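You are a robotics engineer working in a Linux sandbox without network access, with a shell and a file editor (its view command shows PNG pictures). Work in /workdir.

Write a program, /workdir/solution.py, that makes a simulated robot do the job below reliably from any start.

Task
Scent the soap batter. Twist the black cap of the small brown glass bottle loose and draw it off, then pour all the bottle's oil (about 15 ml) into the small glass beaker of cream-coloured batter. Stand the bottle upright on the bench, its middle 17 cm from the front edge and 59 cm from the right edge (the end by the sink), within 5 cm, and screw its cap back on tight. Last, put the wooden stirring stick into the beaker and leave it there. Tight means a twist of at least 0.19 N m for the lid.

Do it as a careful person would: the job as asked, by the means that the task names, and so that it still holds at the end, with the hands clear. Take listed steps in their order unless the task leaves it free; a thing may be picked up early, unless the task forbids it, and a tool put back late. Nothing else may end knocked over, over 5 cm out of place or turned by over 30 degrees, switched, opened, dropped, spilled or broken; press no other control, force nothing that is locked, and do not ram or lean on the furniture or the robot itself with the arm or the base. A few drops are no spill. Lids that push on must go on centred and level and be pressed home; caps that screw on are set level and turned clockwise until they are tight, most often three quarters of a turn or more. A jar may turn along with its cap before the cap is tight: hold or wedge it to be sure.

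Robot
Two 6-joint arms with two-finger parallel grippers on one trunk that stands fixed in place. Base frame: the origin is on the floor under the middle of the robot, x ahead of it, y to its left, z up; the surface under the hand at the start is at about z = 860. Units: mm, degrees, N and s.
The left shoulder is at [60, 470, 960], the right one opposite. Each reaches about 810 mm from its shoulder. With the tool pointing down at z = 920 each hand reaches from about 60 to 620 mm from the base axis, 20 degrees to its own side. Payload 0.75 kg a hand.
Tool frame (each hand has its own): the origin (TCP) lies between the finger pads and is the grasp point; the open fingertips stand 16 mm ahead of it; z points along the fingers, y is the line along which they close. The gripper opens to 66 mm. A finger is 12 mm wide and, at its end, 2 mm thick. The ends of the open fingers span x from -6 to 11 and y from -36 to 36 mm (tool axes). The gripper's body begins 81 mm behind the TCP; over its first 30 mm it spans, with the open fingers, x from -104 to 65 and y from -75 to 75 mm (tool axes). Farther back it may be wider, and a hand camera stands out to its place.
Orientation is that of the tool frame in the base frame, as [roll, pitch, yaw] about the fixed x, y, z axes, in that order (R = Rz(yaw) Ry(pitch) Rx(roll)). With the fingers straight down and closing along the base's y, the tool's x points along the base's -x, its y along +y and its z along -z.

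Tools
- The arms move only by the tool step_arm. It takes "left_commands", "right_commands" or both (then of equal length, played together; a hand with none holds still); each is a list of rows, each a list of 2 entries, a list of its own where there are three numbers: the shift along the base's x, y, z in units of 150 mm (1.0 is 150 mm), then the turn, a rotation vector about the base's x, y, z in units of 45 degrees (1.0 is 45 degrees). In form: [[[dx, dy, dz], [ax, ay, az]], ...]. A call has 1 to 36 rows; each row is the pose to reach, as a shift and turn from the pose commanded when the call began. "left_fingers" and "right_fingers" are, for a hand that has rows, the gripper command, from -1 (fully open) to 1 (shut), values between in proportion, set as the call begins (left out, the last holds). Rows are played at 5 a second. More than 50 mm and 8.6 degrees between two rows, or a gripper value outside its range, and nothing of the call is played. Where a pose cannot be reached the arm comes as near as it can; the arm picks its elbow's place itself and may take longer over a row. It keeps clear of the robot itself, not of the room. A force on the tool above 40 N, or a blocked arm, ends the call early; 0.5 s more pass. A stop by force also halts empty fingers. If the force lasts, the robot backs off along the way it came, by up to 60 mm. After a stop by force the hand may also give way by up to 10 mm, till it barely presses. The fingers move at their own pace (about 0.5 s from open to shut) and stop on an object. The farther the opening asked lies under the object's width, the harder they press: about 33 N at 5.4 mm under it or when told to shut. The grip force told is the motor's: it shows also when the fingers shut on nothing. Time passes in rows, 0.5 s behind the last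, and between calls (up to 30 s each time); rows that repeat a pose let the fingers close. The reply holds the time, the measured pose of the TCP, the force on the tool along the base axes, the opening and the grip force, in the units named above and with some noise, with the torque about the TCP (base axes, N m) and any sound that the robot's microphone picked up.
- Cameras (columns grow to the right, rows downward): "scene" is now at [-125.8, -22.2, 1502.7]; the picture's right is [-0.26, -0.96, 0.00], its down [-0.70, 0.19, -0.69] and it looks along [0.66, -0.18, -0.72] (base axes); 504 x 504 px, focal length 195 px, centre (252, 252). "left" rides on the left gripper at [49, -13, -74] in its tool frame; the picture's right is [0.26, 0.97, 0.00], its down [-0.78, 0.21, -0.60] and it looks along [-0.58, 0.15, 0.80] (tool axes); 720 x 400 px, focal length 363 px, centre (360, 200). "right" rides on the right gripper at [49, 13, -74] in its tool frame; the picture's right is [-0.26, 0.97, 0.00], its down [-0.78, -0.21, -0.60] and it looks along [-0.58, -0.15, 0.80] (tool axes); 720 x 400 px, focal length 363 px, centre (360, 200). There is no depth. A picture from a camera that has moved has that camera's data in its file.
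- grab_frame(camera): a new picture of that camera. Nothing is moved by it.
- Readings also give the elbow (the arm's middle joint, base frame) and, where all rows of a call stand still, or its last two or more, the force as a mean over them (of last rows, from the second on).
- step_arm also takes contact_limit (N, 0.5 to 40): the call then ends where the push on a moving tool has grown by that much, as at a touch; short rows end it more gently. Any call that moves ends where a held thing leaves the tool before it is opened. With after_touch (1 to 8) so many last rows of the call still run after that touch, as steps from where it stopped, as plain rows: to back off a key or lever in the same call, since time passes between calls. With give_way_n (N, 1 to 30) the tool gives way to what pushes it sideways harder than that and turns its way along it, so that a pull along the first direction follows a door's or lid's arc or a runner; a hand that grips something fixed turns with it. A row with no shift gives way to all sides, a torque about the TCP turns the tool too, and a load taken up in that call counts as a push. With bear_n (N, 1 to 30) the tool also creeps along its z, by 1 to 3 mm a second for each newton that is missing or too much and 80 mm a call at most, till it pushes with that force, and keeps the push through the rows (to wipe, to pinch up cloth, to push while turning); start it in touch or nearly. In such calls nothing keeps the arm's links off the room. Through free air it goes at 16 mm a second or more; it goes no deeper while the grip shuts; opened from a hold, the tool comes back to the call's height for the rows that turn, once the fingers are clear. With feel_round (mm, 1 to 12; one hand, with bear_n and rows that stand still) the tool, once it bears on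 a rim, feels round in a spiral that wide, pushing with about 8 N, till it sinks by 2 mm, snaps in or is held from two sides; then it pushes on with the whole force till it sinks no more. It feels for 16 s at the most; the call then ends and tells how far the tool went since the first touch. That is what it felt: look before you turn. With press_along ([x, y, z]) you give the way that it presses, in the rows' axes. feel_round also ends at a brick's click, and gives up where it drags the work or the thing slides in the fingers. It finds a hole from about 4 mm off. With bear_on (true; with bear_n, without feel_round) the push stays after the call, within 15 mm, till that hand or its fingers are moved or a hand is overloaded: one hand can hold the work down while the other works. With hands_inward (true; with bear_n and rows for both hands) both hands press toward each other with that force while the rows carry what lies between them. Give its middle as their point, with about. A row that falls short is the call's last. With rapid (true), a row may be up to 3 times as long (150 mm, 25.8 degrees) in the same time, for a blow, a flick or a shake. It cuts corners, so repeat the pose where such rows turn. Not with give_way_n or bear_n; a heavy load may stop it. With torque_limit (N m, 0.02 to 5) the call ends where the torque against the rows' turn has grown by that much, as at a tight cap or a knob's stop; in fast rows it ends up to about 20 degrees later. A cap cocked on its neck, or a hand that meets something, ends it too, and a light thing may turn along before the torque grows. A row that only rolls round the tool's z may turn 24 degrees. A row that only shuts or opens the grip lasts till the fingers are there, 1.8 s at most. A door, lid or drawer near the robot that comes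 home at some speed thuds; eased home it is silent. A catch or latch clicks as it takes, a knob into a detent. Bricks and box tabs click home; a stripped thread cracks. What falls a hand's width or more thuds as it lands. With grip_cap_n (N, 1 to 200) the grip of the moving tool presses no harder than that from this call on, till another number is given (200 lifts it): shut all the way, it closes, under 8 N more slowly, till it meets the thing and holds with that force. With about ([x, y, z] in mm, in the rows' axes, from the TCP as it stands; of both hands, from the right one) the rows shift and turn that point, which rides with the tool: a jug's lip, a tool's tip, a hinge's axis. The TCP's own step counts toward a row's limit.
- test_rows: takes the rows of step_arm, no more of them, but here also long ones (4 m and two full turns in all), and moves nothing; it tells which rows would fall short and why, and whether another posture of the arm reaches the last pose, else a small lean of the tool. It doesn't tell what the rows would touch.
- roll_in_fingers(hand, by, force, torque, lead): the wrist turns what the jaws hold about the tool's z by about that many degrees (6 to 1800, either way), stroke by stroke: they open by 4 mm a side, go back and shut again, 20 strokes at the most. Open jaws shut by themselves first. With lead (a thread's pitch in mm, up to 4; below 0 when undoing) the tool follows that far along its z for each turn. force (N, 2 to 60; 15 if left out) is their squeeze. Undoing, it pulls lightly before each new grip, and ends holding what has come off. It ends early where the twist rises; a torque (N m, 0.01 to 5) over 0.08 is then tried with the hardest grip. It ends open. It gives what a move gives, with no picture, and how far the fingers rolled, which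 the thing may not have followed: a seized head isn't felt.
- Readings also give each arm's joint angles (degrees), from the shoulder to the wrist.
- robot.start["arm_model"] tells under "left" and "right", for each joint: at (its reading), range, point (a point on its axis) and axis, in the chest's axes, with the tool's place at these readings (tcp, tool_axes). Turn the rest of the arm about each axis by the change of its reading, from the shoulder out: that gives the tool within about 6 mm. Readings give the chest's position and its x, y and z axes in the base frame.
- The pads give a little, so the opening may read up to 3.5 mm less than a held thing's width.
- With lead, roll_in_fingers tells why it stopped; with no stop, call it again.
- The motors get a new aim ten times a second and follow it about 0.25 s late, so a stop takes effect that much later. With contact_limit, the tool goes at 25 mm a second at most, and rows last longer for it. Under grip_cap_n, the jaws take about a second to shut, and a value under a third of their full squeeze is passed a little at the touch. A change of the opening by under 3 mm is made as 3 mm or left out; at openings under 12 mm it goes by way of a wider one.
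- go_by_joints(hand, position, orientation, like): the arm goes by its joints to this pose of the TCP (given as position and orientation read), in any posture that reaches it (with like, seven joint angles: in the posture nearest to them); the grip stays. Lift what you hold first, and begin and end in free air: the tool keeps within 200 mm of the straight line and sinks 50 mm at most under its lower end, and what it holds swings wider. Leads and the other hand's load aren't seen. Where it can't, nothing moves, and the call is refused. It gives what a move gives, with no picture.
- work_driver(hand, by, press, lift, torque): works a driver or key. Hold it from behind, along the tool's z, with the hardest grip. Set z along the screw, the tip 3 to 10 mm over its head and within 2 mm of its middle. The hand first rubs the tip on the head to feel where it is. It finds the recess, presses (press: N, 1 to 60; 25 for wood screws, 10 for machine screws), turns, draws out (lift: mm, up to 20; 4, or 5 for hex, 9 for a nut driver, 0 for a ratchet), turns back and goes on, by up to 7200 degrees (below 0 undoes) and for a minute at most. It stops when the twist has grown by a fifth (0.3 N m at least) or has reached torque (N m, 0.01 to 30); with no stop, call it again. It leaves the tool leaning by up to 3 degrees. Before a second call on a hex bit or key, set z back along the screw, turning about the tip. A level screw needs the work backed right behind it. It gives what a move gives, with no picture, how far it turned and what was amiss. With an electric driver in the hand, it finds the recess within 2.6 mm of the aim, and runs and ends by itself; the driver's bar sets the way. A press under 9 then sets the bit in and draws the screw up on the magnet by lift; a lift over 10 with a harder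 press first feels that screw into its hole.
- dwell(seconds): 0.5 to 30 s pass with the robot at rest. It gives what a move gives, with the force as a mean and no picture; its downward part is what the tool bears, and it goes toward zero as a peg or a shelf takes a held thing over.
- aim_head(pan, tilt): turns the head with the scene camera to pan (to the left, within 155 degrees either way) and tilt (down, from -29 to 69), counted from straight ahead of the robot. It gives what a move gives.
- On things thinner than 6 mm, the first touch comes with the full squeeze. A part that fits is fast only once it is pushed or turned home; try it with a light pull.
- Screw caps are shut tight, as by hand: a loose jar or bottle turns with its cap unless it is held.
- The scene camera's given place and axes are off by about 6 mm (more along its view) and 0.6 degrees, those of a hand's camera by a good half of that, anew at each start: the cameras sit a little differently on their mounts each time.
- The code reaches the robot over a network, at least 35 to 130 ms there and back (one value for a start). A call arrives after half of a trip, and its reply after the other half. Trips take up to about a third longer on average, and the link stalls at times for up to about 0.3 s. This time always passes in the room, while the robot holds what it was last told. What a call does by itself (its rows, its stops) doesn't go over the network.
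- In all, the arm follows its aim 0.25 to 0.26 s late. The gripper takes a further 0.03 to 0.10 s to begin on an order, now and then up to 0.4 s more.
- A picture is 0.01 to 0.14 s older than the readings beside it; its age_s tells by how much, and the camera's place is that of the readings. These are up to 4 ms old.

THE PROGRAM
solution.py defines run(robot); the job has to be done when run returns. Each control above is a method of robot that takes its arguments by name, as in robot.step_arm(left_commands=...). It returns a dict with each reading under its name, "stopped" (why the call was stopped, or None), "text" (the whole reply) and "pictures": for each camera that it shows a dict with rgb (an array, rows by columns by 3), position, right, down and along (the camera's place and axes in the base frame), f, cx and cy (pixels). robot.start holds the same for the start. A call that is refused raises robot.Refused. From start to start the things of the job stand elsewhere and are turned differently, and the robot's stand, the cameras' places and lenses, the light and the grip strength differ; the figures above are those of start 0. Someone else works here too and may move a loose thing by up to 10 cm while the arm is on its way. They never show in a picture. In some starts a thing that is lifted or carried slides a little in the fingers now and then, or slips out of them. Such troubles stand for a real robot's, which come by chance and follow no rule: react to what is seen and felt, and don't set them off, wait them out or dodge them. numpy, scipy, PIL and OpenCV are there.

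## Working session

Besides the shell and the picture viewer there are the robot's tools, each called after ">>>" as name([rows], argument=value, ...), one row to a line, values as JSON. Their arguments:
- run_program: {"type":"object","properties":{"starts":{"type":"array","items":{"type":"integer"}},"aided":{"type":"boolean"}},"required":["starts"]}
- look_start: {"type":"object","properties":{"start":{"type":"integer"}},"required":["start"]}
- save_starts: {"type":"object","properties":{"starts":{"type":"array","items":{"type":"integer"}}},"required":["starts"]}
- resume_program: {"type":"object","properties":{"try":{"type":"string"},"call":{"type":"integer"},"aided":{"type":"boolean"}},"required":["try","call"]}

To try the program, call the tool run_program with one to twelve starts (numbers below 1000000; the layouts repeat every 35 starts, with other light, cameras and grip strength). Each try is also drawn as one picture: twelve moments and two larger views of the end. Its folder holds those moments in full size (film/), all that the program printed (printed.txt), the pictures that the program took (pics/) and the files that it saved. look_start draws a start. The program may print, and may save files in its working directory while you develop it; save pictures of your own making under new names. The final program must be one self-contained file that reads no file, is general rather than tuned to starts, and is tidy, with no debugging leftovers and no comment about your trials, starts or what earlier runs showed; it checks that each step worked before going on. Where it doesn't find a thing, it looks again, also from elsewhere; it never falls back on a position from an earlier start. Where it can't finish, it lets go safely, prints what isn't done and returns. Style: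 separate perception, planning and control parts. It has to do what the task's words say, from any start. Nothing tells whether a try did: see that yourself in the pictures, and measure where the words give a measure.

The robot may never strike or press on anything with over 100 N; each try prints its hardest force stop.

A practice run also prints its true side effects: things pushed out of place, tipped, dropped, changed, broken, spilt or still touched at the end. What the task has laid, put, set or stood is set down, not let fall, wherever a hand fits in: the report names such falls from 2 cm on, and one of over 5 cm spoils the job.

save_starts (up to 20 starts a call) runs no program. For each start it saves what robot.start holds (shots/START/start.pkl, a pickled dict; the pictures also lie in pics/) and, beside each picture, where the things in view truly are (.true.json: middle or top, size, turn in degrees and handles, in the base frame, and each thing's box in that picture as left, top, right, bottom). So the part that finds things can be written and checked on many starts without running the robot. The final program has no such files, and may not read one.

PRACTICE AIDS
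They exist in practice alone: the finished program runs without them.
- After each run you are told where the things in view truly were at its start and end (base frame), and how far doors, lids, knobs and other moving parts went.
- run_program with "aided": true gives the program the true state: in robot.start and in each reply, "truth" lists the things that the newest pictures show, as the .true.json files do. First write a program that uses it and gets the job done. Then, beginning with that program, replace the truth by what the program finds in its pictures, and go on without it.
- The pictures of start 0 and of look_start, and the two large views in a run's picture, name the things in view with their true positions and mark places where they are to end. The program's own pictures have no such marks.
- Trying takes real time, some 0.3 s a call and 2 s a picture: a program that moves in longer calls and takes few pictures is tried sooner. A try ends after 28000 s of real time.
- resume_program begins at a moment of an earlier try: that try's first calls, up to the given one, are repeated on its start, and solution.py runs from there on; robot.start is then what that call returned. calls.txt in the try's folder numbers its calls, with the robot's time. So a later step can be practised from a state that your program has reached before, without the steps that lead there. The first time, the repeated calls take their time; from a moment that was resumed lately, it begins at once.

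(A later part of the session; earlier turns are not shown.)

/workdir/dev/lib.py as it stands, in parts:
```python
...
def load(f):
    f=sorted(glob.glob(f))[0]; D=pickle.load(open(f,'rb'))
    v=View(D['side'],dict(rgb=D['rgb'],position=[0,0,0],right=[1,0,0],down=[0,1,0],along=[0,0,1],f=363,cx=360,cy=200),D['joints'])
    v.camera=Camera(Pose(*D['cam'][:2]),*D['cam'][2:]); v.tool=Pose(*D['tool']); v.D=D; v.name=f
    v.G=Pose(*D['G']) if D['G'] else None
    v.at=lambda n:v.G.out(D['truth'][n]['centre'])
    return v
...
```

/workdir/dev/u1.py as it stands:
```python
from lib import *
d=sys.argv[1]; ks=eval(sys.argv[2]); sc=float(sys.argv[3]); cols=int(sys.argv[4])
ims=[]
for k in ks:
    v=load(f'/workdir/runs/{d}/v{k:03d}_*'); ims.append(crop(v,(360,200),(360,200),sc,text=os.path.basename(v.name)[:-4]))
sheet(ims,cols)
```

```bash
cd /workdir && ls runs | tail -20; cat runs/021_start4/printed.txt | head -20; cat runs/021_start4/log.txt | cut -c1-190 | sed -n '1,400p' | grep -v '^test' | awk 'NR>25' | head -230
```

```text
012_start0
013_start0
014_start0
014_start14
015_start0
016_start0
017_start0
018_start0
019_start14
020_start14
020_start3
020_start6
021_start1
021_start10
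021_start2
021_start4
021_start5
021_start7
021_start8
021_start9
tight 270 0.39 60.0
done, cpu 108
23 55.1 follow r [ 352.1  -54.9 1069. ] 110 F [-6.5, -8.0, -9.0] Tz -0.05 w 65.9
    v010_r_look_round ties 254 oil[330. 140. 900.]y-60.0t0 lid[330. 140. 934.]y-60.0t0
25 64.0 follow r [ 325.   -28.7 1068.9] -21 F [9.3, 20.7, 8.1] Tz -0.05 w 65.9
26 66.9 follow r [ 312.1  -26.9 1057.2] 40 F [-3.0, -5.5, -4.4] Tz 0.05 w 65.9
    v011_r_look_round ties 107 oil[330. 140. 900.]y-60.0t0 lid[330. 140. 934.]y-60.0t0
28 70.9 follow r [ 236.2   13.2 1021.7] -16 F [0.2, -0.8, -2.5] Tz -0.04 w 65.9
    v012_r_look_round ties 90 oil[330. 140. 900.]y-60.0t0 lid[330. 140. 934.]y-60.0t0
30 75.5 follow r [ 265.5  -26.4 1029.6] 75 F [-0.6, -6.4, -3.1] Tz 0.33 w 65.9
    v013_r_look_round ties 210 oil[330. 140. 900.]y-60.0t0 lid[330. 140. 934.]y-60.0t0
32 79.6 follow r [ 345.9  -77.1 1052.5] 14 F [2.0, 4.5, 0.5] Tz 0.11 w 65.9
    v014_r_look_round ties 190 oil[330. 140. 900.]y-60.0t0 lid[330. 140. 934.]y-60.0t0
gauge -0.35 [-0.5 -4.   0. ] scale 0.9989
ties [0, 0, 89, 59, 63, 48, 57, 100, 93, 254, 114, 91, 208, 197]
left [-1.  -0.2  0.   4.  -0.   2.1  2.2  0.6  0.5 -6.   2.   3.7 -0.2 -0.2 -0. ] [  0.1 -17.1  89.4]
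right [-0.   0.1 -0.3 -1.1  1.2  1.8 -2.2 -0.6 -0.4 -2.  -0.6  5.2 -0.1  0.3  0. ] [ -0.9 -12.2  91.1]
      find_place [377.1  73.8 860. ]
      find_bottle [329.7 136.2 860. ]
      find_beaker [431.8 -19.5 860. ]
      find_stick Pose([ 717.1 -286.2  864. ],[ 0.   0.  57.3])
== take_bottle 33
34 88.4 follow r [ 281.4  108.6 1004.7] 30 F [0.5, 5.9, 0.3] Tz -0.09 w 65.9
    v015_r_take_bottle ties 202 oil[329.7 136.2 900. ]y-60.0t0 lid[329.7 136.2 934. ]y-60.0t0
      find_bottle [329.7 136.2 860. ]
36 91.3 follow r [306.2 124.2 937.4] 30 F [2.9, 11.4, -2.0] Tz 0.19 w 65.9
    v016_r_take_bottle ties 144 oil[329.7 136.2 900. ]y-60.0t0 lid[329.7 136.2 934. ]y-60.0t0
38 94.0 follow r [320.5 131.4 890.2] 30 F [0.8, -2.9, -3.6] Tz 0.33 w 65.9
    v017_r_take_bottle ties 56 oil[329.7 136.2 900. ]y-60.0t0 lid[329.7 136.2 934. ]y-60.0t0
      find_bottle [329.7 136.2 860. ]
40 96.2 follow r [321.9 132.4 898.1] 30 F [0.3, 4.3, -0.3] Tz -0.04 w 65.9
41 97.6 follow r [320.8 130.  890.5] 30 F [-2.0, -14.5, -3.4] Tz 0.28 w 65.9
42 99.0 follow r [321.1 131.3 892.7] 30 F [-1.2, -9.9, -2.4] Tz 0.22 w 65.9
43 100.3 follow r [321.6 131.2 894.3] 30 F [-1.2, -7.0, -1.2] Tz -0.01 w 65.9
44 101.7 grip r [321.8 131.4 895.3] 30 F [-2.3, -15.4, -0.9] Tz 0.31 w 30.7
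45 102.7 lean r [322.1 131.6 895.3] 31 F [-5.2, -16.2, 4.1] Tz -0.16 w 30.7
    v018_r_take_bottle ties 73 oil[329.7 136.2 900. ]y-60.0t0 lid[329.7 136.2 935. ]y-60.0t0
== uncap 46
47 106.6 follow l [ 328.8  133.8 1050. ] 60 F [8.6, -10.3, 5.5] Tz 0.01 w 65.9
49 110.4 follow l [330.7 137.1 989.7] 20 F [-3.7, 5.9, -5.4] Tz -0.06 w 65.9
    v019_l_uncap ties 27 oil[329.7 137.2 900. ]y-60.0t0 lid[329.7 137.2 935. ]y-60.0t0
      find_bottle [329.7 137.2 860. ]
51 113.2 follow l [327.7 137.8 943.6] 20 F [-0.5, -1.7, -0.9] Tz 0.08 w 65.9
    v020_l_uncap ties 13 oil[329.7 137.2 900. ]y-60.0t0 lid[329.7 137.2 935. ]y-60.0t0
      find_bottle [329.7 137.2 860. ]
53 115.1 grip l [328.2 137.8 943.7] 20 F [0.6, 0.0, -0.8] Tz 0.06 w 40.0
54 116.5 follow l [329.5 136.2 945.2] 20 F [-1.1, 0.6, -1.4] Tz -0.01 w 40.0
55 117.9 follow l [329.  136.1 944.2] 20 F [6.4, -7.3, 1.6] Tz 0.01 w 40.0
56 119.2 follow l [328.9 137.3 945.5] 20 F [6.5, -7.6, 1.0] Tz 0.02 w 40.0
57 120.2 lean l [328.3 137.4 945.5] 20 F [4.9, -5.8, -2.2] Tz 0.02 w 40.0
58 121.8 grip l [328.5 137.4 945.6] 20 F [2.8, -3.3, -0.2] Tz -0.01 w 22.2
59 125.4 roll l [329.2 136.7 946.6] 79 F [0.6, -0.7, 0.1] Tz -0.14 w 22.2
60 126.8 grip l [328.9 137.1 946.9] 80 F [-1.8, 3.4, -4.9] Tz -0.06 w 36.3
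61 130.3 roll l [329.1 136.8 947.1] 20 F [7.1, -8.2, 0.1] Tz 0.01 w 36.3
62 131.7 grip l [329.3 137.8 947.1] 20 F [6.5, -7.0, 0.0] Tz 0.04 w 22.2
63 135.3 roll l [329.7 137.4 947.8] 80 F [4.1, -5.3, -0.1] Tz -0.06 w 22.2
64 136.7 grip l [329.5 137.  947.8] 80 F [7.0, -9.7, -0.1] Tz -0.02 w 36.3
65 140.2 roll l [328.9 137.2 949.1] 20 F [2.5, -2.7, -1.5] Tz 0.05 w 36.3
66 141.6 grip l [329.2 137.5 949.2] 20 F [1.1, -2.0, 0.2] Tz 0.08 w 22.6
67 145.2 roll l [329.3 137.3 949.9] 79 F [3.7, -4.4, 0.8] Tz -0.04 w 22.6
68 146.5 grip l [329.6 136.5 949.7] 80 F [8.1, -11.1, 2.1] Tz -0.02 w 35.5
69 150.1 roll l [329.2 136.9 950.1] 20 F [3.9, -4.9, 0.0] Tz 0.02 w 35.5
70 151.5 grip l [329.4 137.6 950.1] 20 F [3.8, -5.5, -0.9] Tz 0.04 w 22.6
71 155.1 roll l [329.8 137.5 951. ] 80 F [4.4, -4.8, 0.3] Tz -0.02 w 22.6
72 156.4 grip l [329.6 137.6 951.1] 80 F [-0.7, 2.4, -3.7] Tz -0.07 w 35.5
73 160.0 roll l [329.1 136.7 951.2] 20 F [-0.4, 1.8, -2.8] Tz 0.03 w 35.5
74 161.4 grip l [329.4 137.1 951.3] 20 F [3.1, -4.4, 1.7] Tz 0.11 w 22.6
75 165.0 roll l [329.8 137.  951.8] 80 F [6.5, -7.2, 1.3] Tz -0.02 w 22.6
76 166.2 grip l [329.6 136.9 951.9] 80 F [-0.6, 1.6, -3.0] Tz -0.07 w 35.5
77 169.8 roll l [329.3 136.5 952.4] 20 F [-2.9, 4.3, -3.9] Tz -0.03 w 35.5
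78 171.2 grip l [329.4 136.9 952.6] 20 F [-3.5, 3.8, 0.1] Tz -0.04 w 22.6
79 174.7 roll l [330.  136.5 953. ] 80 F [-2.2, 3.4, -0.3] Tz -0.08 w 22.6
80 176.3 follow l [329.7 135.9 959.5] 80 F [4.0, -3.6, -0.4] Tz 0.01 w 22.6
81 178.3 follow l [329.4 136.4 974.1] 80 F [-0.9, 2.2, -2.7] Tz -0.01 w 22.6
82 180.3 follow l [ 329.   136.5 1020.7] 80 F [2.6, -3.5, -0.3] Tz 0.02 w 22.6
    v021_l_uncap ties 120 oil[329.7 137.2 900. ]y-59.0t0 lid[ 328.7  137.2 1006. ]y-63.0t1
      find_bottle [329.7 137.2 860. ]
      cap_in_hand Pose([ 0.6 -0.2  6. ],[  0.    0.  -57.3])
84 182.5 follow l [ 328.9  135.8 1021.1] 79 F [8.1, -9.8, 5.0] Tz -0.02 w 22.6
85 185.7 follow l [ 290.4  349.3 1130.5] 60 F [3.6, -0.9, 1.5] Tz -0.06 w 22.6
== pour 85
    v022_r_pour ties 92 oil[329.7 137.2 900. ]y-59.0t0 lid[ 291.   350.4 1116. ]y-82.0t1
      bottle_in_hand Pose([-23.2  -0.4  28.3],[ 45.8   0.8 -34.4])
87 188.4 follow r [322.3 131.3 905.1] 31 F [4.8, 16.9, 0.1] Tz -0.35 w 30.7
    v023_r_pour ties 92 oil[329.7 136.2 909. ]y-60.0t0 lid[ 291.   350.4 1116. ]y-82.0t1
      bottle_in_hand Pose([-23.3  -0.3  27.3],[ 45.8   0.8 -34.4])
89 192.0 follow r [ 283.4  109.4 1017.3] 31 F [1.8, 1.6, -0.6] Tz 0.26 w 30.7
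    v024_r_pour ties 182 oil[ 290.6  112.4 1023. ]y-60.0t1 lid[ 291.   350.4 1116. ]y-82.0t1
      bottle_in_hand Pose([-22.8   0.4  27.1],[ 45.8   0.8 -34.4])
91 196.7 follow r [ 370.6  -32.7 1026.6] 13 F [0.4, -0.8, -1.9] Tz 0.35 w 30.7
92 204.5 follow l [ 363.3  190.9 1095.5] -129 F [1.0, -1.3, 6.4] Tz -0.32 w 22.6
93 207.1 follow l [ 387.7  189.3 1092.2] -75 F [2.2, -1.3, -0.1] Tz -0.11 w 22.6
    v025_l_pour ties 116 oil[ 378.7  -31.1 1032. ]y-77.0t1 lid[ 391.   175.8 1084. ]y151.0t61
      find_beaker [431.8 -19.5 860. ]
    v026_r_pour ties 98 oil[ 378.7  -31.1 1033. ]y-77.0t1 lid[ 391.   175.8 1084. ]y151.0t61
      bottle_in_hand Pose([-22.5  -0.6  27.6],[ 45.8   0.8 -34.4])
96 210.9 follow r [ 368.4  -34.  1022.8] 13 F [-1.6, -5.5, -4.8] Tz 0.17 w 30.7
97 216.9 follow r [ 442.5   28.1 1003.5] -75 F [3.1, 8.6, -1.9] Tz 0.01 w 30.7
99 224.8 follow r [ 457.2  -11.6 1031.1] -163 F [9.6, 18.0, -4.4] Tz 0.26 w 30.7
100 225.8 follow r [ 457.2  -12.6 1030.4] -166 F [-1.6, -3.0, -3.3] Tz 0.46 w 30.7
103 237.4 follow r [ 369.   -33.8 1025.2] 13 F [-2.7, -3.5, -3.1] Tz 0.08 w 30.3
    v029_l_pour ties 122 oil[ 377.7  -32.1 1030. ]y-85.0t0 lid[ 391.   175.8 1085. ]y151.0t61
105 240.1 follow l [ 387.1  188.8 1091.5] -76 F [3.6, -0.1, -0.7] Tz -0.3 w 22.6
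106 247.9 follow l [ 297.5  306.1 1108.2] 93 F [1.7, 0.2, -8.9] Tz 0.07 w 22.6
107 250.5 follow l [ 290.7  350.2 1129.3] 60 F [-1.1, 0.6, -5.1] Tz 0.01 w 22.6
== stand_bottle 107
    v030_r_stand_bottle ties 208 oil[ 378.7  -32.1 1032. ]y-85.0t1 lid[ 290.   348.4 1114. ]y-93.0t2
      bottle_in_hand Pose([-22.8   0.3  28.3],[ 45.8   0.8 -34.4])
109 254.2 follow r [ 320.8   55.2 1015.3] 21 F [1.0, 4.3, -0.1] Tz 0.01 w 30.3
    v031_r_stand_bottle ties 144 oil[ 329.2   58.2 1020. ]y-78.0t0 lid[ 290.   348.4 1114. ]y-93.0t2
      bottle_in_hand Pose([-23.   -0.1  28.5],[ 45.8   0.8 -34.4])
111 257.8 follow r [356.8  65.7 922.9] 21 F [0.7, -2.3, -2.0] Tz 0.24 w 30.3
    v032_r_stand_bottle ties 27 oil[365.3  67.9 928. ]y-78.0t1 lid[ 290.   348.4 1114. ]y-93.0t2
      bottle_in_hand Pose([-23.   -0.3  28.3],[ 45.8   0.8 -34.4])
113 260.7 follow r [366.9  71.9 900.2] 22 F [-0.6, -2.8, -1.6] Tz 0.2 w 30.3
114 262.2 follow r [369.4  72.1 902.8] 20 F [2.1, 7.9, -0.6] Tz -0.08 w 30.3
115 263.6 follow r [368.5  70.1 899.2] 21 F [3.0, 9.6, -0.7] Tz -0.33 w 30.3
116 265.1 follow r [368.2  69.7 898.8] 21 F [0.2, -2.0, -2.8] Tz 0.25 w 30.3
117 267.4 follow r [369.1  71.4 900.1] 21 F [3.2, 6.9, -2.2] Tz 0.18 w 30.3
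118 269.6 follow r [368.7  72.4 895.6] 22 F [-1.7, -3.6, -0.8] Tz 0.03 w 30.3
119 270.7 lean r [368.7  72.4 895.7] 23 F [-3.5, -10.6, 0.3] Tz -0.07 w 30.3
120 273.1 grip r [368.8  72.6 896. ] 23 F [1.0, -0.8, 1.1] Tz 0.25 w 40.3
121 274.6 grip r [368.3  72.4 895.4] 22 F [-0.7, -1.6, -1.4] Tz 0.11 w 65.9
    v033_r_stand_bottle ties 12 oil[377.3  74.9 900. ]y-77.0t0 lid[ 290.   348.4 1115. ]y-93.0t3
      find_bottle [377.3  74.9 860. ]
123 277.6 follow r [367.   70.9 896.9] 20 F [-3.8, -13.2, -2.1] Tz 0.15 w 65.9
124 279.1 follow r [368.5  71.8 897. ] 20 F [-0.4, -0.5, -1.2] Tz -0.07 w 65.9
125 281.2 follow r [367.9  72.3 896.2] 20 F [-0.9, -4.9, -1.6] Tz 0.26 w 65.9
126 282.9 grip r [368.2  72.4 897.1] 20 F [1.5, 3.4, -0.7] Tz 0.06 w 30.3
127 284.1 lean r [368.6  72.4 897.4] 20 F [0.8, -1.0, 2.3] Tz 0.06 w 30.3
    v034_r_stand_bottle ties 41 oil[377.4  75.9 901. ]y-77.0t0 lid[ 290.   348.4 1115. ]y-93.0t3
== set_cap_on 128
129 288.9 follow l [ 376.3   72.9 1059.6] 70 F [-4.0, 5.5, -6.2] Tz -0.06 w 22.6
130 290.9 follow l [ 376.8   73.2 1014.8] 70 F [-2.7, 3.8, -5.1] Tz 0.02 w 22.6
    v035_l_set_cap_on ties 91 oil[377.4  75.9 900. ]y-77.0t0 lid[376.3  70.9 999. ]y-83.0t3
      find_bottle [377.4  75.9 860. ]
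      cap_in_hand Pose([-1.5  0.4  6.5],[  0.    0.  -57.3])
132 294.6 follow l [378.6  76.9 967. ] 70 F [2.7, -3.5, -1.4] Tz -0.03 w 22.6
133 296.8 follow l [377.5  77.1 964.5] 70 F [9.1, -9.3, 0.0] Tz -0.04 w 22.6
134 298.4 follow l [376.8  77.2 968. ] 70 F [-3.2, 4.5, -3.3] Tz -0.01 w 22.6
135 299.9 follow l [377.3  76.4 968.2] 70 F [-0.9, 1.9, -3.0] Tz -0.03 w 22.6
136 301.5 follow l [377.8  78.4 972.7] 70 F [-10.1, 13.9, -6.9] Tz -0.02 w 22.6
137 303.9 follow l [377.4  76.5 959.8] 70 F [5.7, -9.4, 3.3] Tz -0.03 w 22.6
138 306.0 follow l [377.7  77.  953.4] 70 F [-6.3, 8.8, -5.3] Tz -0.02 w 22.6
139 307.6 grip l [377.2  77.3 953.7] 70 F [-7.5, 8.7, -4.3] Tz -0.02 w 40.3
== screw_cap_tight 139
    v036_l_screw_cap_tight ties 50 oil[377.4  75.9 900. ]y-77.0t0 lid[377.4  75.9 938. ]y-83.0t0
      find_bottle [377.4  75.9 860. ]
142 310.7 follow l [376.   73.6 948.7] 70 F [3.9, -4.6, 0.7] Tz 0.02 w 40.3
143 312.8 follow l [375.7  75.6 945.7] 70 F [-6.4, 8.0, -5.4] Tz 0.0 w 40.3
144 314.3 follow l [377.9  73.6 948.7] 70 F [8.2, -13.1, 2.9] Tz 0.02 w 40.3
145 315.9 follow l [377.5  74.9 949.6] 70 F [9.7, -13.7, 5.0] Tz -0.04 w 40.3
146 317.0 lean l [377.7  75.3 949. ] 70 F [6.3, -7.3, 5.0] Tz 0.02 w 40.3
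147 318.6 grip l [377.6  75.3 948.3] 70 F [11.9, -17.3, 10.8] Tz 0.04 w 22.2
148 320.3 roll l [377.4  75.5 948.4] 55 F [-3.7, 3.6, 0.8] Tz 0.08 w 22.2
149 322.1 roll l [377.2  75.5 948.3] 40 F [-7.8, 8.9, 0.4] Tz 0.08 w 22.2
150 323.8 roll l [377.2  75.6 948.1] 25 F [-5.3, 7.5, 0.9] Tz 0.02 w 22.2
151 325.6 roll l [377.2  75.6 947.9] 10 F [-8.2, 11.0, 0.5] Tz 0.09 w 22.2
152 326.9 grip l [377.4  75.6 948. ] 10 F [-6.3, 9.7, -1.9] Tz 0.04 w 36.3
153 330.7 roll l [377.1  75.2 948.1] 69 F [-3.8, 4.0, -0.6] Tz -0.03 w 36.3
154 333.1 grip l [377.2  75.2 948. ] 70 F [1.3, -2.6, 4.0] Tz -0.04 w 22.2
155 334.9 roll l [377.1  75.2 947.9] 56 F [-1.6, 2.1, 1.2] Tz 0.02 w 22.2
156 336.6 roll l [377.2  75.2 947.7] 40 F [-6.5, 7.9, -0.4] Tz 0.01 w 22.2
157 338.4 roll l [377.4  75.4 947.4] 25 F [-2.0, 1.4, 2.4] Tz 0.08 w 22.2
158 340.1 roll l [377.4  75.5 947.2] 10 F [-1.7, 1.9, 1.7] Tz 0.04 w 22.2
159 341.5 grip l [378.   74.6 947.3] 10 F [5.0, -7.8, 5.1] Tz 0.06 w 36.3
160 345.2 roll l [377.7  75.3 945.5] 70 F [7.7, -9.8, 4.9] Tz -0.04 w 36.3
161 346.8 grip l [377.7  75.3 945.3] 70 F [6.5, -8.7, 5.1] Tz 0.0 w 22.6
162 348.6 roll l [377.6  75.4 945.2] 55 F [0.1, -0.3, 0.3] Tz 0.07 w 22.6
163 351.0 roll l [377.4  75.6 945.1] 40 F [3.5, -5.5, 2.6] Tz 0.07 w 22.6
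164 352.8 roll l [377.3  75.6 944.9] 25 F [-4.6, 4.6, -0.9] Tz 0.05 w 22.6
165 354.5 roll l [377.3  75.7 944.8] 10 F [-8.6, 8.7, 0.1] Tz 0.02 w 22.6
166 355.9 grip l [377.3  75.8 944.7] 10 F [0.5, -1.7, 1.8] Tz 0.03 w 36.3
167 359.6 roll l [377.3  75.9 944.2] 70 F [-1.0, 0.5, -0.5] Tz -0.05 w 36.3
168 361.2 grip l [377.3  75.9 944.2] 70 F [2.6, -4.0, 2.0] Tz -0.05 w 22.2
169 362.9 roll l [377.1  76.1 944.1] 55 F [-2.6, 2.7, 0.0] Tz 0.03 w 22.2
170 364.8 roll l [377.   76.1 944. ] 40 F [0.3, -3.7, 1.8] Tz 0.06 w 22.2
171 366.6 roll l [377.   76.2 943.8] 25 F [-6.5, 6.4, -0.2] Tz 0.01 w 22.2
172 398.2 roll l [377.6  75.9 943.4] 10 F [4.8, -5.9, 4.4] Tz 0.07 w 22.2
173 400.7 grip l [377.6  75.8 943.4] 10 F [-1.3, 2.1, -1.7] Tz 0.01 w 36.3
174 404.5 roll l [378.   75.4 943.2] 70 F [4.6, -6.5, 3.1] Tz 0.02 w 36.3
175 406.0 grip l [377.8  75.4 943.1] 70 F [3.6, -5.8, 2.0] Tz 0.04 w 22.2
176 407.8 roll l [377.6  75.5 943.2] 56 F [-6.0, 7.5, -0.4] Tz 0.18 w 22.2
177 409.3 roll l [377.5  75.5 942.9] 51 F [6.4, -9.0, 5.3] Tz 0.3 w 22.2
178 410.8 roll l [377.4  75.5 943. ] 46 F [2.0, -3.9, 1.4] Tz 0.34 w 22.2
179 412.4 roll l [377.3  75.4 942.9] 42 F [6.3, -9.3, 4.4] Tz 0.42 w 22.2
180 413.9 grip l [377.4  75.4 942.6] 40 F [4.9, -6.1, 4.0] Tz 0.02 w 65.9
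    v037_l_screw_cap_tight ties 42 oil[378.3  74.9 900. ]y-80.0t0 lid[378.3  74.9 935. ]y12.0t0
182 417.2 follow l [ 375.9   77.3 1009.4] 40 F [-5.8, 6.7, -5.4] Tz 0.06 w 65.9
183 418.8 follow l [ 376.1   77.2 1008.2] 40 F [12.3, -16.0, 7.2] Tz -0.01 w 65.9
184 422.5 follow l [ 290.8  347.8 1130.9] 60 F [7.6, -2.4, 6.5] Tz -0.05 w 65.9
185 425.1 follow r [369.7  74.1 894.9] 20 F [-1.1, -3.5, -0.1] Tz 0.09 w 30.3
186 426.2 lean r [370.5  74.1 895.8] 20 F [0.2, -0.1, 1.6] Tz -0.08 w 30.3
187 427.7 grip r [370.6  73.8 895.8] 20 F [-3.4, -11.6, 1.2] Tz 0.31 w 65.9
188 430.7 follow r [ 329.1   58.2 1005.7] 20 F [-1.2, -3.4, -2.6] Tz -0.01 w 65.9
    v038_r_screw_cap_tight ties 165 oil[380.4  76.9 900. ]y-80.0t0 lid[380.4  76.9 935. ]y12.0t0
== put_stick 189
190 433.2 follow r [ 329.2   57.9 1006.1] 19 F [0.3, -2.3, -2.8] Tz 0.03 w 65.9
191 437.6 follow r [ 301.1 -299.7 1132.6] 20 F [3.5, 1.6, 2.4] Tz 0.09 w 65.9
192 441.1 follow r [ 571.7 -260.  1073.2] -15 F [-0.3, -1.4, -2.8] Tz -0.2 w 65.9
    v039_r_put_stick ties 0 sti[ 717.1 -286.2  959. ]y-90.0t0
194 450.0 follow r [ 544.1 -254.2 1051. ] 124 F [16.5, 4.5, -1.9] Tz 0.44 w 65.9
195 453.7 follow r [ 582.9 -349.  1076.8] 22 F [8.2, 1.8, 2.5] Tz -0.24 w 65.9
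    v040_r_put_stick ties 16 sti[ 717.1 -286.2  959. ]y-90.0t0
      find_stick Pose([ 717.1 -286.2  864. ],[ 0.   0.  57.3])
197 462.8 follow r [ 596.4 -291.  1024.9] -79 F [-15.2, -8.2, -4.4] Tz 0.11 w 65.9
198 466.0 follow r [ 641.  -279.  1051.2] -5 F [-0.5, -0.2, -0.8] Tz -0.09 w 65.9
    v041_r_put_stick ties 10 sti[ 717.1 -286.2  959. ]y-90.0t0
200 470.4 follow r [ 711.8 -285.4 1025.6] -4 F [7.3, 2.6, -0.4] Tz 0.18 w 65.9
201 472.0 follow r [ 711.2 -285.5 1027.8] -4 F [-11.8, -5.7, -4.6] Tz 0.41 w 65.9
202 473.5 follow r [ 711.7 -286.  1029.5] -5 F [5.3, 3.0, -0.6] Tz 0.05 w 65.9
203 475.2 follow r [ 711.2 -285.8 1026. ] -5 F [-2.1, -2.4, -0.6] Tz 0.16 w 65.9
204 477.0 follow r [ 711.4 -285.8 1026.6] -5 F [-10.8, -5.9, -2.2] Tz 0.41 w 65.9
    v042_r_put_stick ties 0 sti[ 717.1 -286.2  959. ]y-90.0t0
206 479.9 grip r [ 711.6 -285.6 1026.6] -5 F [-11.5, -7.2, 0.3] Tz 0.37 w 14.8
    v043_r_put_stick ties 0 sti[ 717.1 -286.2  959. ]y-90.0t0
      stick_in_hand Pose([-150.7    0.1   61.3],[ 53.8   0.  -19.8])
208 484.0 follow r [ 710.1 -286.4 1147.6] -5 F [-10.0, -6.0, -5.7] Tz 0.12 w 14.8
    v044_r_put_stick ties 0 sti[ 715.1 -287.2 1080. ]y-90.0t0
      stick_in_hand Pose([-150.8    0.4   60.9],[ 53.8   0.  -19.8])
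210 489.9 follow r [ 433.2 -286.3 1146.9] -6 F [1.4, -0.1, -2.6] Tz 0.41 w 14.8
211 494.4 follow r [ 432.3  -58.4 1141.9] -26 F [0.6, 0.5, -1.9] Tz -0.16 w 14.8
    v045_r_put_stick ties 10 sti[ 434.6  -39.5 1078. ]y-75.0t16
      find_beaker [431.8 -19.5 860. ]
      stick_in_hand Pose([-151.2    0.1   61.4],[ 53.8   0.  -19.8])
213 497.4 follow r [ 433.3  -58.8 1144.4] -27 F [3.1, 7.1, 0.9] Tz -0.09 w 14.8
214 501.0 follow r [ 433.3  -57.9 1043.8] -27 F [2.8, 1.8, -1.7] Tz 0.38 w 14.8
    v046_r_put_stick ties 0 sti[434.6 -39.5 977. ]y-75.0t16
216 505.3 follow r [ 432.6  -58.3 1022.4] -27 F [-2.6, -3.8, -4.0] Tz 0.08 w 14.8
217 507.1 grip r [ 432.6  -58.3 1022.6] -26 F [-0.9, -1.5, -0.8] Tz 0.18 w 23.7
218 508.6 grip r [ 432.7  -58.1 1022.9] -27 F [1.8, 3.2, 0.8] Tz -0.03 w 65.9
    v047_r_put_stick ties 8 sti[435.7 -38.5 952. ]y-73.0t28
```

```bash
cd /workdir && cat dev/u3.py dev/u5.py dev/u11.py dev/t12.py dev/stubs.py; ls shots | wc -l; python3 -c "
import json;d=json.load(open('shots/0/pics/000_scene.true.json')) if False else None
import glob;f=glob.glob('shots/0/**/*scene*.true.json',recursive=True)[0];d=json.load(open(f))
for t in (d if isinstance(d,list) else d.get('things',d)): print(t)
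"; nproc; free -m
```

```text
from lib import *
RUNS=sorted(glob.glob('/workdir/runs/02[01]_start*'))
def views(pat):
    for d in RUNS:
        for f in sorted(glob.glob(f'{d}/{pat}')): yield load(f)
def tune(vs,looks,foots,groups,iters=3,fr=on_bench(2,2)):
    """groups: index slices; optimise r,z offsets of each group, refitting places"""
    marks=looks.marks.copy()
    for it in range(iters):
        L=looks._replace(marks=marks)
        P=[locate([v],L,upright(f),fr) for v,f in zip(vs,foots)]
        E=np.array([p.p-f for (p,s),f in zip(P,foots)])
        loc=np.array([[e@unit((v.camera.pose.p-f)*[1,1,0]),e@np.cross(UP,unit((v.camera.pose.p-f)*[1,1,0]))] for e,v,f in zip(E,vs,foots)])
        print('fit: along',loc.mean(0).round(2),loc.std(0).round(2),'score',np.round([min(s for p,s in P),np.mean([s for p,s in P])],2))
        P=[p.p-(loc[:,0].mean()*unit((v.camera.pose.p-f)*[1,1,0])) for (p,s),v,f in zip(P,vs,foots)]
        for g in groups:
            D=[(a,b) for a in np.arange(-1,1.1,.1) for b in (np.arange(-1.5,1.6,.5) if g.step else [0])]; S=np.zeros(len(D))
            for v,p in zip(vs,P):
                M=Matcher(v,L,p,0)
                for k,d in enumerate(D):
                    m=marks[g.start:g.stop].copy(); m[:,1:3]+=d; M.looks=L._replace(marks=m); S[k]+=M(p[None],UP[None])[0]
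            k=S.argmax(); marks[g.start:g.stop,1:3]+=D[k]; print('  ',g,marks[g.start:g.stop][0,1:3].round(2).tolist(),round(S[k]/len(vs),2))
if __name__=='__main__':
    np.set_printoptions(precision=2)
    vs=[v for p in ('v01[5679]*','v020*') for v in views(p)]
    tune(vs,CAPPED_BOTTLE,[at_height(v.at('lid'),860) for v in vs],[slice(0,12),slice(12,22,1),slice(22,28),slice(28,36,1),slice(36,44,1)],3)
    vs=[v for p in ('v021*','v03[345]*') for v in views(p)]
    tune(vs,OPEN_BOTTLE,[at_height(v.at('oil dropper bottle'),860) for v in vs],[slice(0,24,1),slice(24,30),slice(30,38,1),slice(38,46,1)],3)
from u3 import *
def over(v,looks,pose):
    M=Matcher(v,looks,pose.p,0); return [p[0] for p in M.points(pose.p[None],pose.R[:,2][None])]
if __name__=='__main__':
  ims=[]
  for d in RUNS:
    out=[]
    for p in ('v021*','v025*','v029*','v035*'):
        if not glob.glob(f'{d}/{p}'): continue
        v=load(f'{d}/{p}'); last=Pose(np.array([1,0,6.]),np.diag([1.,-1,-1])); t0=time.time()
        h,m=in_hand(v,CAP,last,8,15); tr=v.tool.into(v.at('lid'))-[0,0,9]
        out.append(f'{h.p} t{np.degrees(h.R[0,2]):.1f} m{m:.2f} tr{tr}')
        if p=='v035*':
            f,m=locate([v],OPEN_BOTTLE,upright(at_height(v.at('oil dropper bottle'),860)+[3,2,0]),on_bench(10,10))
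            ims.append(crop(v,(355,125),(70,115),1.9,[np.r_[a,b] for a,b in zip(over(v,CAP,v.tool.then(h)),over(v,OPEN_BOTTLE,f))],gamma=.55,text=d[-7:]))
    print(d[-7:],' | '.join(out).replace('  ',' '),round(time.time()-t0,2))
  sheet(ims,5)
from u5 import *
def leaning(reach_x,reach_y,deg,h=130):
    a=np.radians(deg); return on_bench(reach_x,reach_y)+[[-h*a,0,0,a,0,0],[0,-h*a,0,0,a,0]]
ims=[]
for d in RUNS:
    fs=sorted(glob.glob(f'{d}/v*put_stick*'))
    if len(fs)<10: continue
    vs=[load(f) for f in fs]; f=vs[0].at('stirring stick')-95*UP; out=[]
    t0=time.time(); p,m=locate(vs[:2],STICK,upright([680,-200,864]),on_bench(150,300)); out.append(f'{p.p-f} {m:.2f} {time.time()-t0:.1f}s')
    p,m=locate(vs[:2],STICK,upright(f+[10,10,0]),leaning(30,30,25),.05); out.append(f'{p.out(165*UP)-f-165*UP} {p.R[:2,2]*57} {m:.2f}')
    for v in vs[2:4]:
        q,m=locate([v],STICK,upright(f),on_bench(10,10)); out.append(f'{(q.p-f)[:2]} {m:.2f}')
    last=vs[3].tool.inverse().then(upright(f))
    for v in vs[4:8]:
        h,m=in_hand(v,STICK,last,8,12); out.append(f'{h.out(95*UP)-v.tool.into(v.at("stirring stick"))} {m:.2f}')
    if len(ims)<8:
        ims+=[crop(vs[1],(380,120),(90,120),1.8,over(vs[1],STICK,p)),crop(vs[3],(380,160),(120,160),1.35,over(vs[3],STICK,q))]
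        v=vs[6]; h,m=in_hand(v,STICK,last,8,12); ims+=[crop(v,(380,200),(150,200),1.08,over(v,STICK,v.tool.then(h)))]
        v=vs[7]; h,m=in_hand(v,STICK,last,8,12); ims+=[crop(v,(380,200),(150,200),1.08,over(v,STICK,v.tool.then(h)))]
    print(d[-7:],' | '.join(out).replace('  ',' '))
sheet(ims,4)
exec(open('dev/lib.py').read())
S=pickle.load(open('shots/0/start.pkl','rb'))
def rep(D,h): return Pose(np.array(D[h+'_position']),Rotation.from_euler('xyz',D[h+'_orientation'],degrees=True).as_matrix())
M={h:ArmModel(h,rep(S,h).inverse().then(Camera.of(S['pictures'][h]).pose)) for h in ('left','right')}
for h in M:
    print([(float(round(comfort(M[h],[p]),1)),round(lowest(p))) for p in survey_poses(h,M[h])])
g=hold_pose(np.zeros(3),0); bottle=g.inverse()
seen=set()
for s in range(35):
    T={}
    for c in('scene','left','right'): T.update({t['name']:t for t in json.load(open(f'shots/{s}/pics/000_{c}.true.json'))['things']})
    b=at_height(T['oil dropper bottle']['centre'],860); k=at_height(T['batter beaker']['centre'],860); st=upright(at_height(T['stirring stick']['centre'],864)); goal=b+[50,-60,0]
    h=plan_hold(M,b,k); sp=plan_stand(M,goal,around(goal,(0,12,24)),k); pp=plan_pour(M['right'],bottle,k); w=plan_watch(M['left'],k); sg=plan_stick_grasp(M['right'],st); dr=plan_stick_drop(M['right'],sg.inverse().then(st),k)
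    c=lambda P:float(round(comfort(M['right'],P),1)); hd=lambda p:round(heading_of(p.R[:,2]))
    if pp is None or dr is None or c(pp)<1 or c(dr)<1 or c([sg,sg.shifted(120*UP)])<1: print(s,b[:2],k[:2],'hold',h,'stand',(sp[0]-goal)[:2],sp[1],'pour',pp and (hd(pp[0]),c(pp),norm(pp[-1].out(bottle.out(80*UP))-k)[()].round(),(pp[-1].out(bottle.out(80*UP))-k)[:2]),'watch',round(comfort(M['left'],[w]),1),'stick',st.p[:2],hd(sg),round(np.degrees(np.arcsin(-sg.R[2,2]))),c([sg,sg.shifted(120*UP)]),'drop',dr and (hd(dr[0]),c(dr),round(lowest(dr[1]))))
print([round(p.out(bottle.out(80*UP))[2]-955) for p in pp[::4]],[round(lowest(p)) for p in pp[::4]])
def find_place(views): return at_height(tr('stirring stick')+[-340,360,0],860)
def find_bottle(views,capped,near=None,reach=None): return at_height(tr('lid') if capped else tr('oil dropper bottle'),860)
def find_beaker(views,near=None): return at_height(tr('batter beaker'),860)
def find_stick(views): return upright(tr('stirring stick')-95*UP)
def cap_in_hand(view): return Pose(view.tool.into(tr('lid'))-[0,0,9],np.diag([1.,-1,-1]))
def bottle_in_hand(view,last): return Pose(view.tool.into(tr('oil dropper bottle'))-40*last.R[:,2],last.R)
def stick_in_hand(view,last): return Pose(view.tool.into(tr('stirring stick'))-95*last.R[:,2],last.R)
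35
{'name': 'oil dropper bottle', 'centre': [330.0, 140.0, 900.0], 'size': [32.0, 32.0, 80.0], 'yaw': -60.0, 'tilt': 0, 'foot_top_z': [860.0, 940.0], 'box': [170, 283, 182, 297]}
{'name': 'batter beaker', 'centre': [485.0, -28.0, 907.0], 'size': [75.0, 71.0, 95.0], 'yaw': 55.0, 'tilt': 0, 'foot_top_z': [860.0, 955.0], 'box': [204, 234, 223, 261]}
{'name': 'soap bench', 'top': [675.0, 550.0, 860.0], 'size': [2120.0, 930.0], 'yaw': -90.0}
{'name': 'stirring stick', 'centre': [720.0, -280.0, 959.0], 'size': [16.0, 7.0, 190.0], 'yaw': -90.0, 'tilt': 0, 'foot_top_z': [864.0, 1054.0]}
{'name': 'lid', 'centre': [330.0, 140.0, 934.0], 'size': [24.0, 24.0, 18.0], 'yaw': -60.0, 'tilt': 0, 'foot_top_z': [925.0, 943.0], 'box': [168, 278, 176, 286]}
{'name': 'soap mould', 'centre': [525.0, -150.0, 878.0], 'size': [98.0, 68.0, 36.0], 'yaw': -90.0, 'tilt': 0, 'foot_top_z': [860.0, 896.0], 'box': [229, 232, 252, 250]}
{'name': 'kitchen scale tare button', 'centre': [524.0, 95.0, 879.0], 'handles': [[524.0, 95.0, 881.0]], 'moves': 'slides', 'axis': [0.0, 0.0, -1.0], 'now': -0.0, 'shut_open': [0.0, 2.0]}
{'name': 'rubber stamp', 'centre': [520.0, -280.0, 899.0], 'size': [62.0, 32.0, 78.0], 'yaw': -90.0, 'tilt': 0, 'foot_top_z': [860.0, 938.0], 'handles': [[520.0, -280.0, 921.0]], 'box': [260, 226, 274, 242]}
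2
               total        used        free      shared  buff/cache   available
Mem:            3984         328        3236          13         642        3656
Swap:              0           0           0
```

View /workdir/start0/pics/000_scene.png

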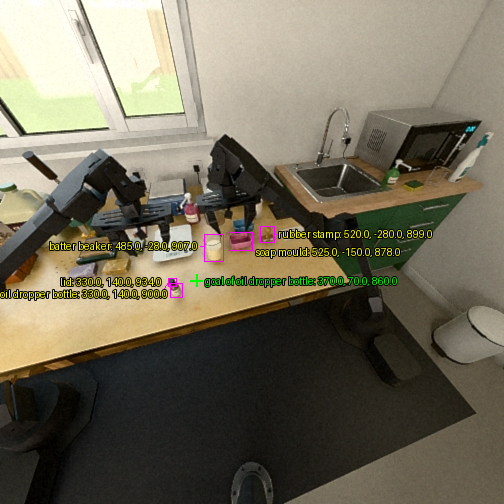

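```bash
cd /workdir/dev && python3 u1.py 021_start4 "[15,17,19,20,21,22,24,25,26,27,28,29,33,35,36,37,39,40,42,45]" 0.5 4 && echo ok
```

```text
ok
```

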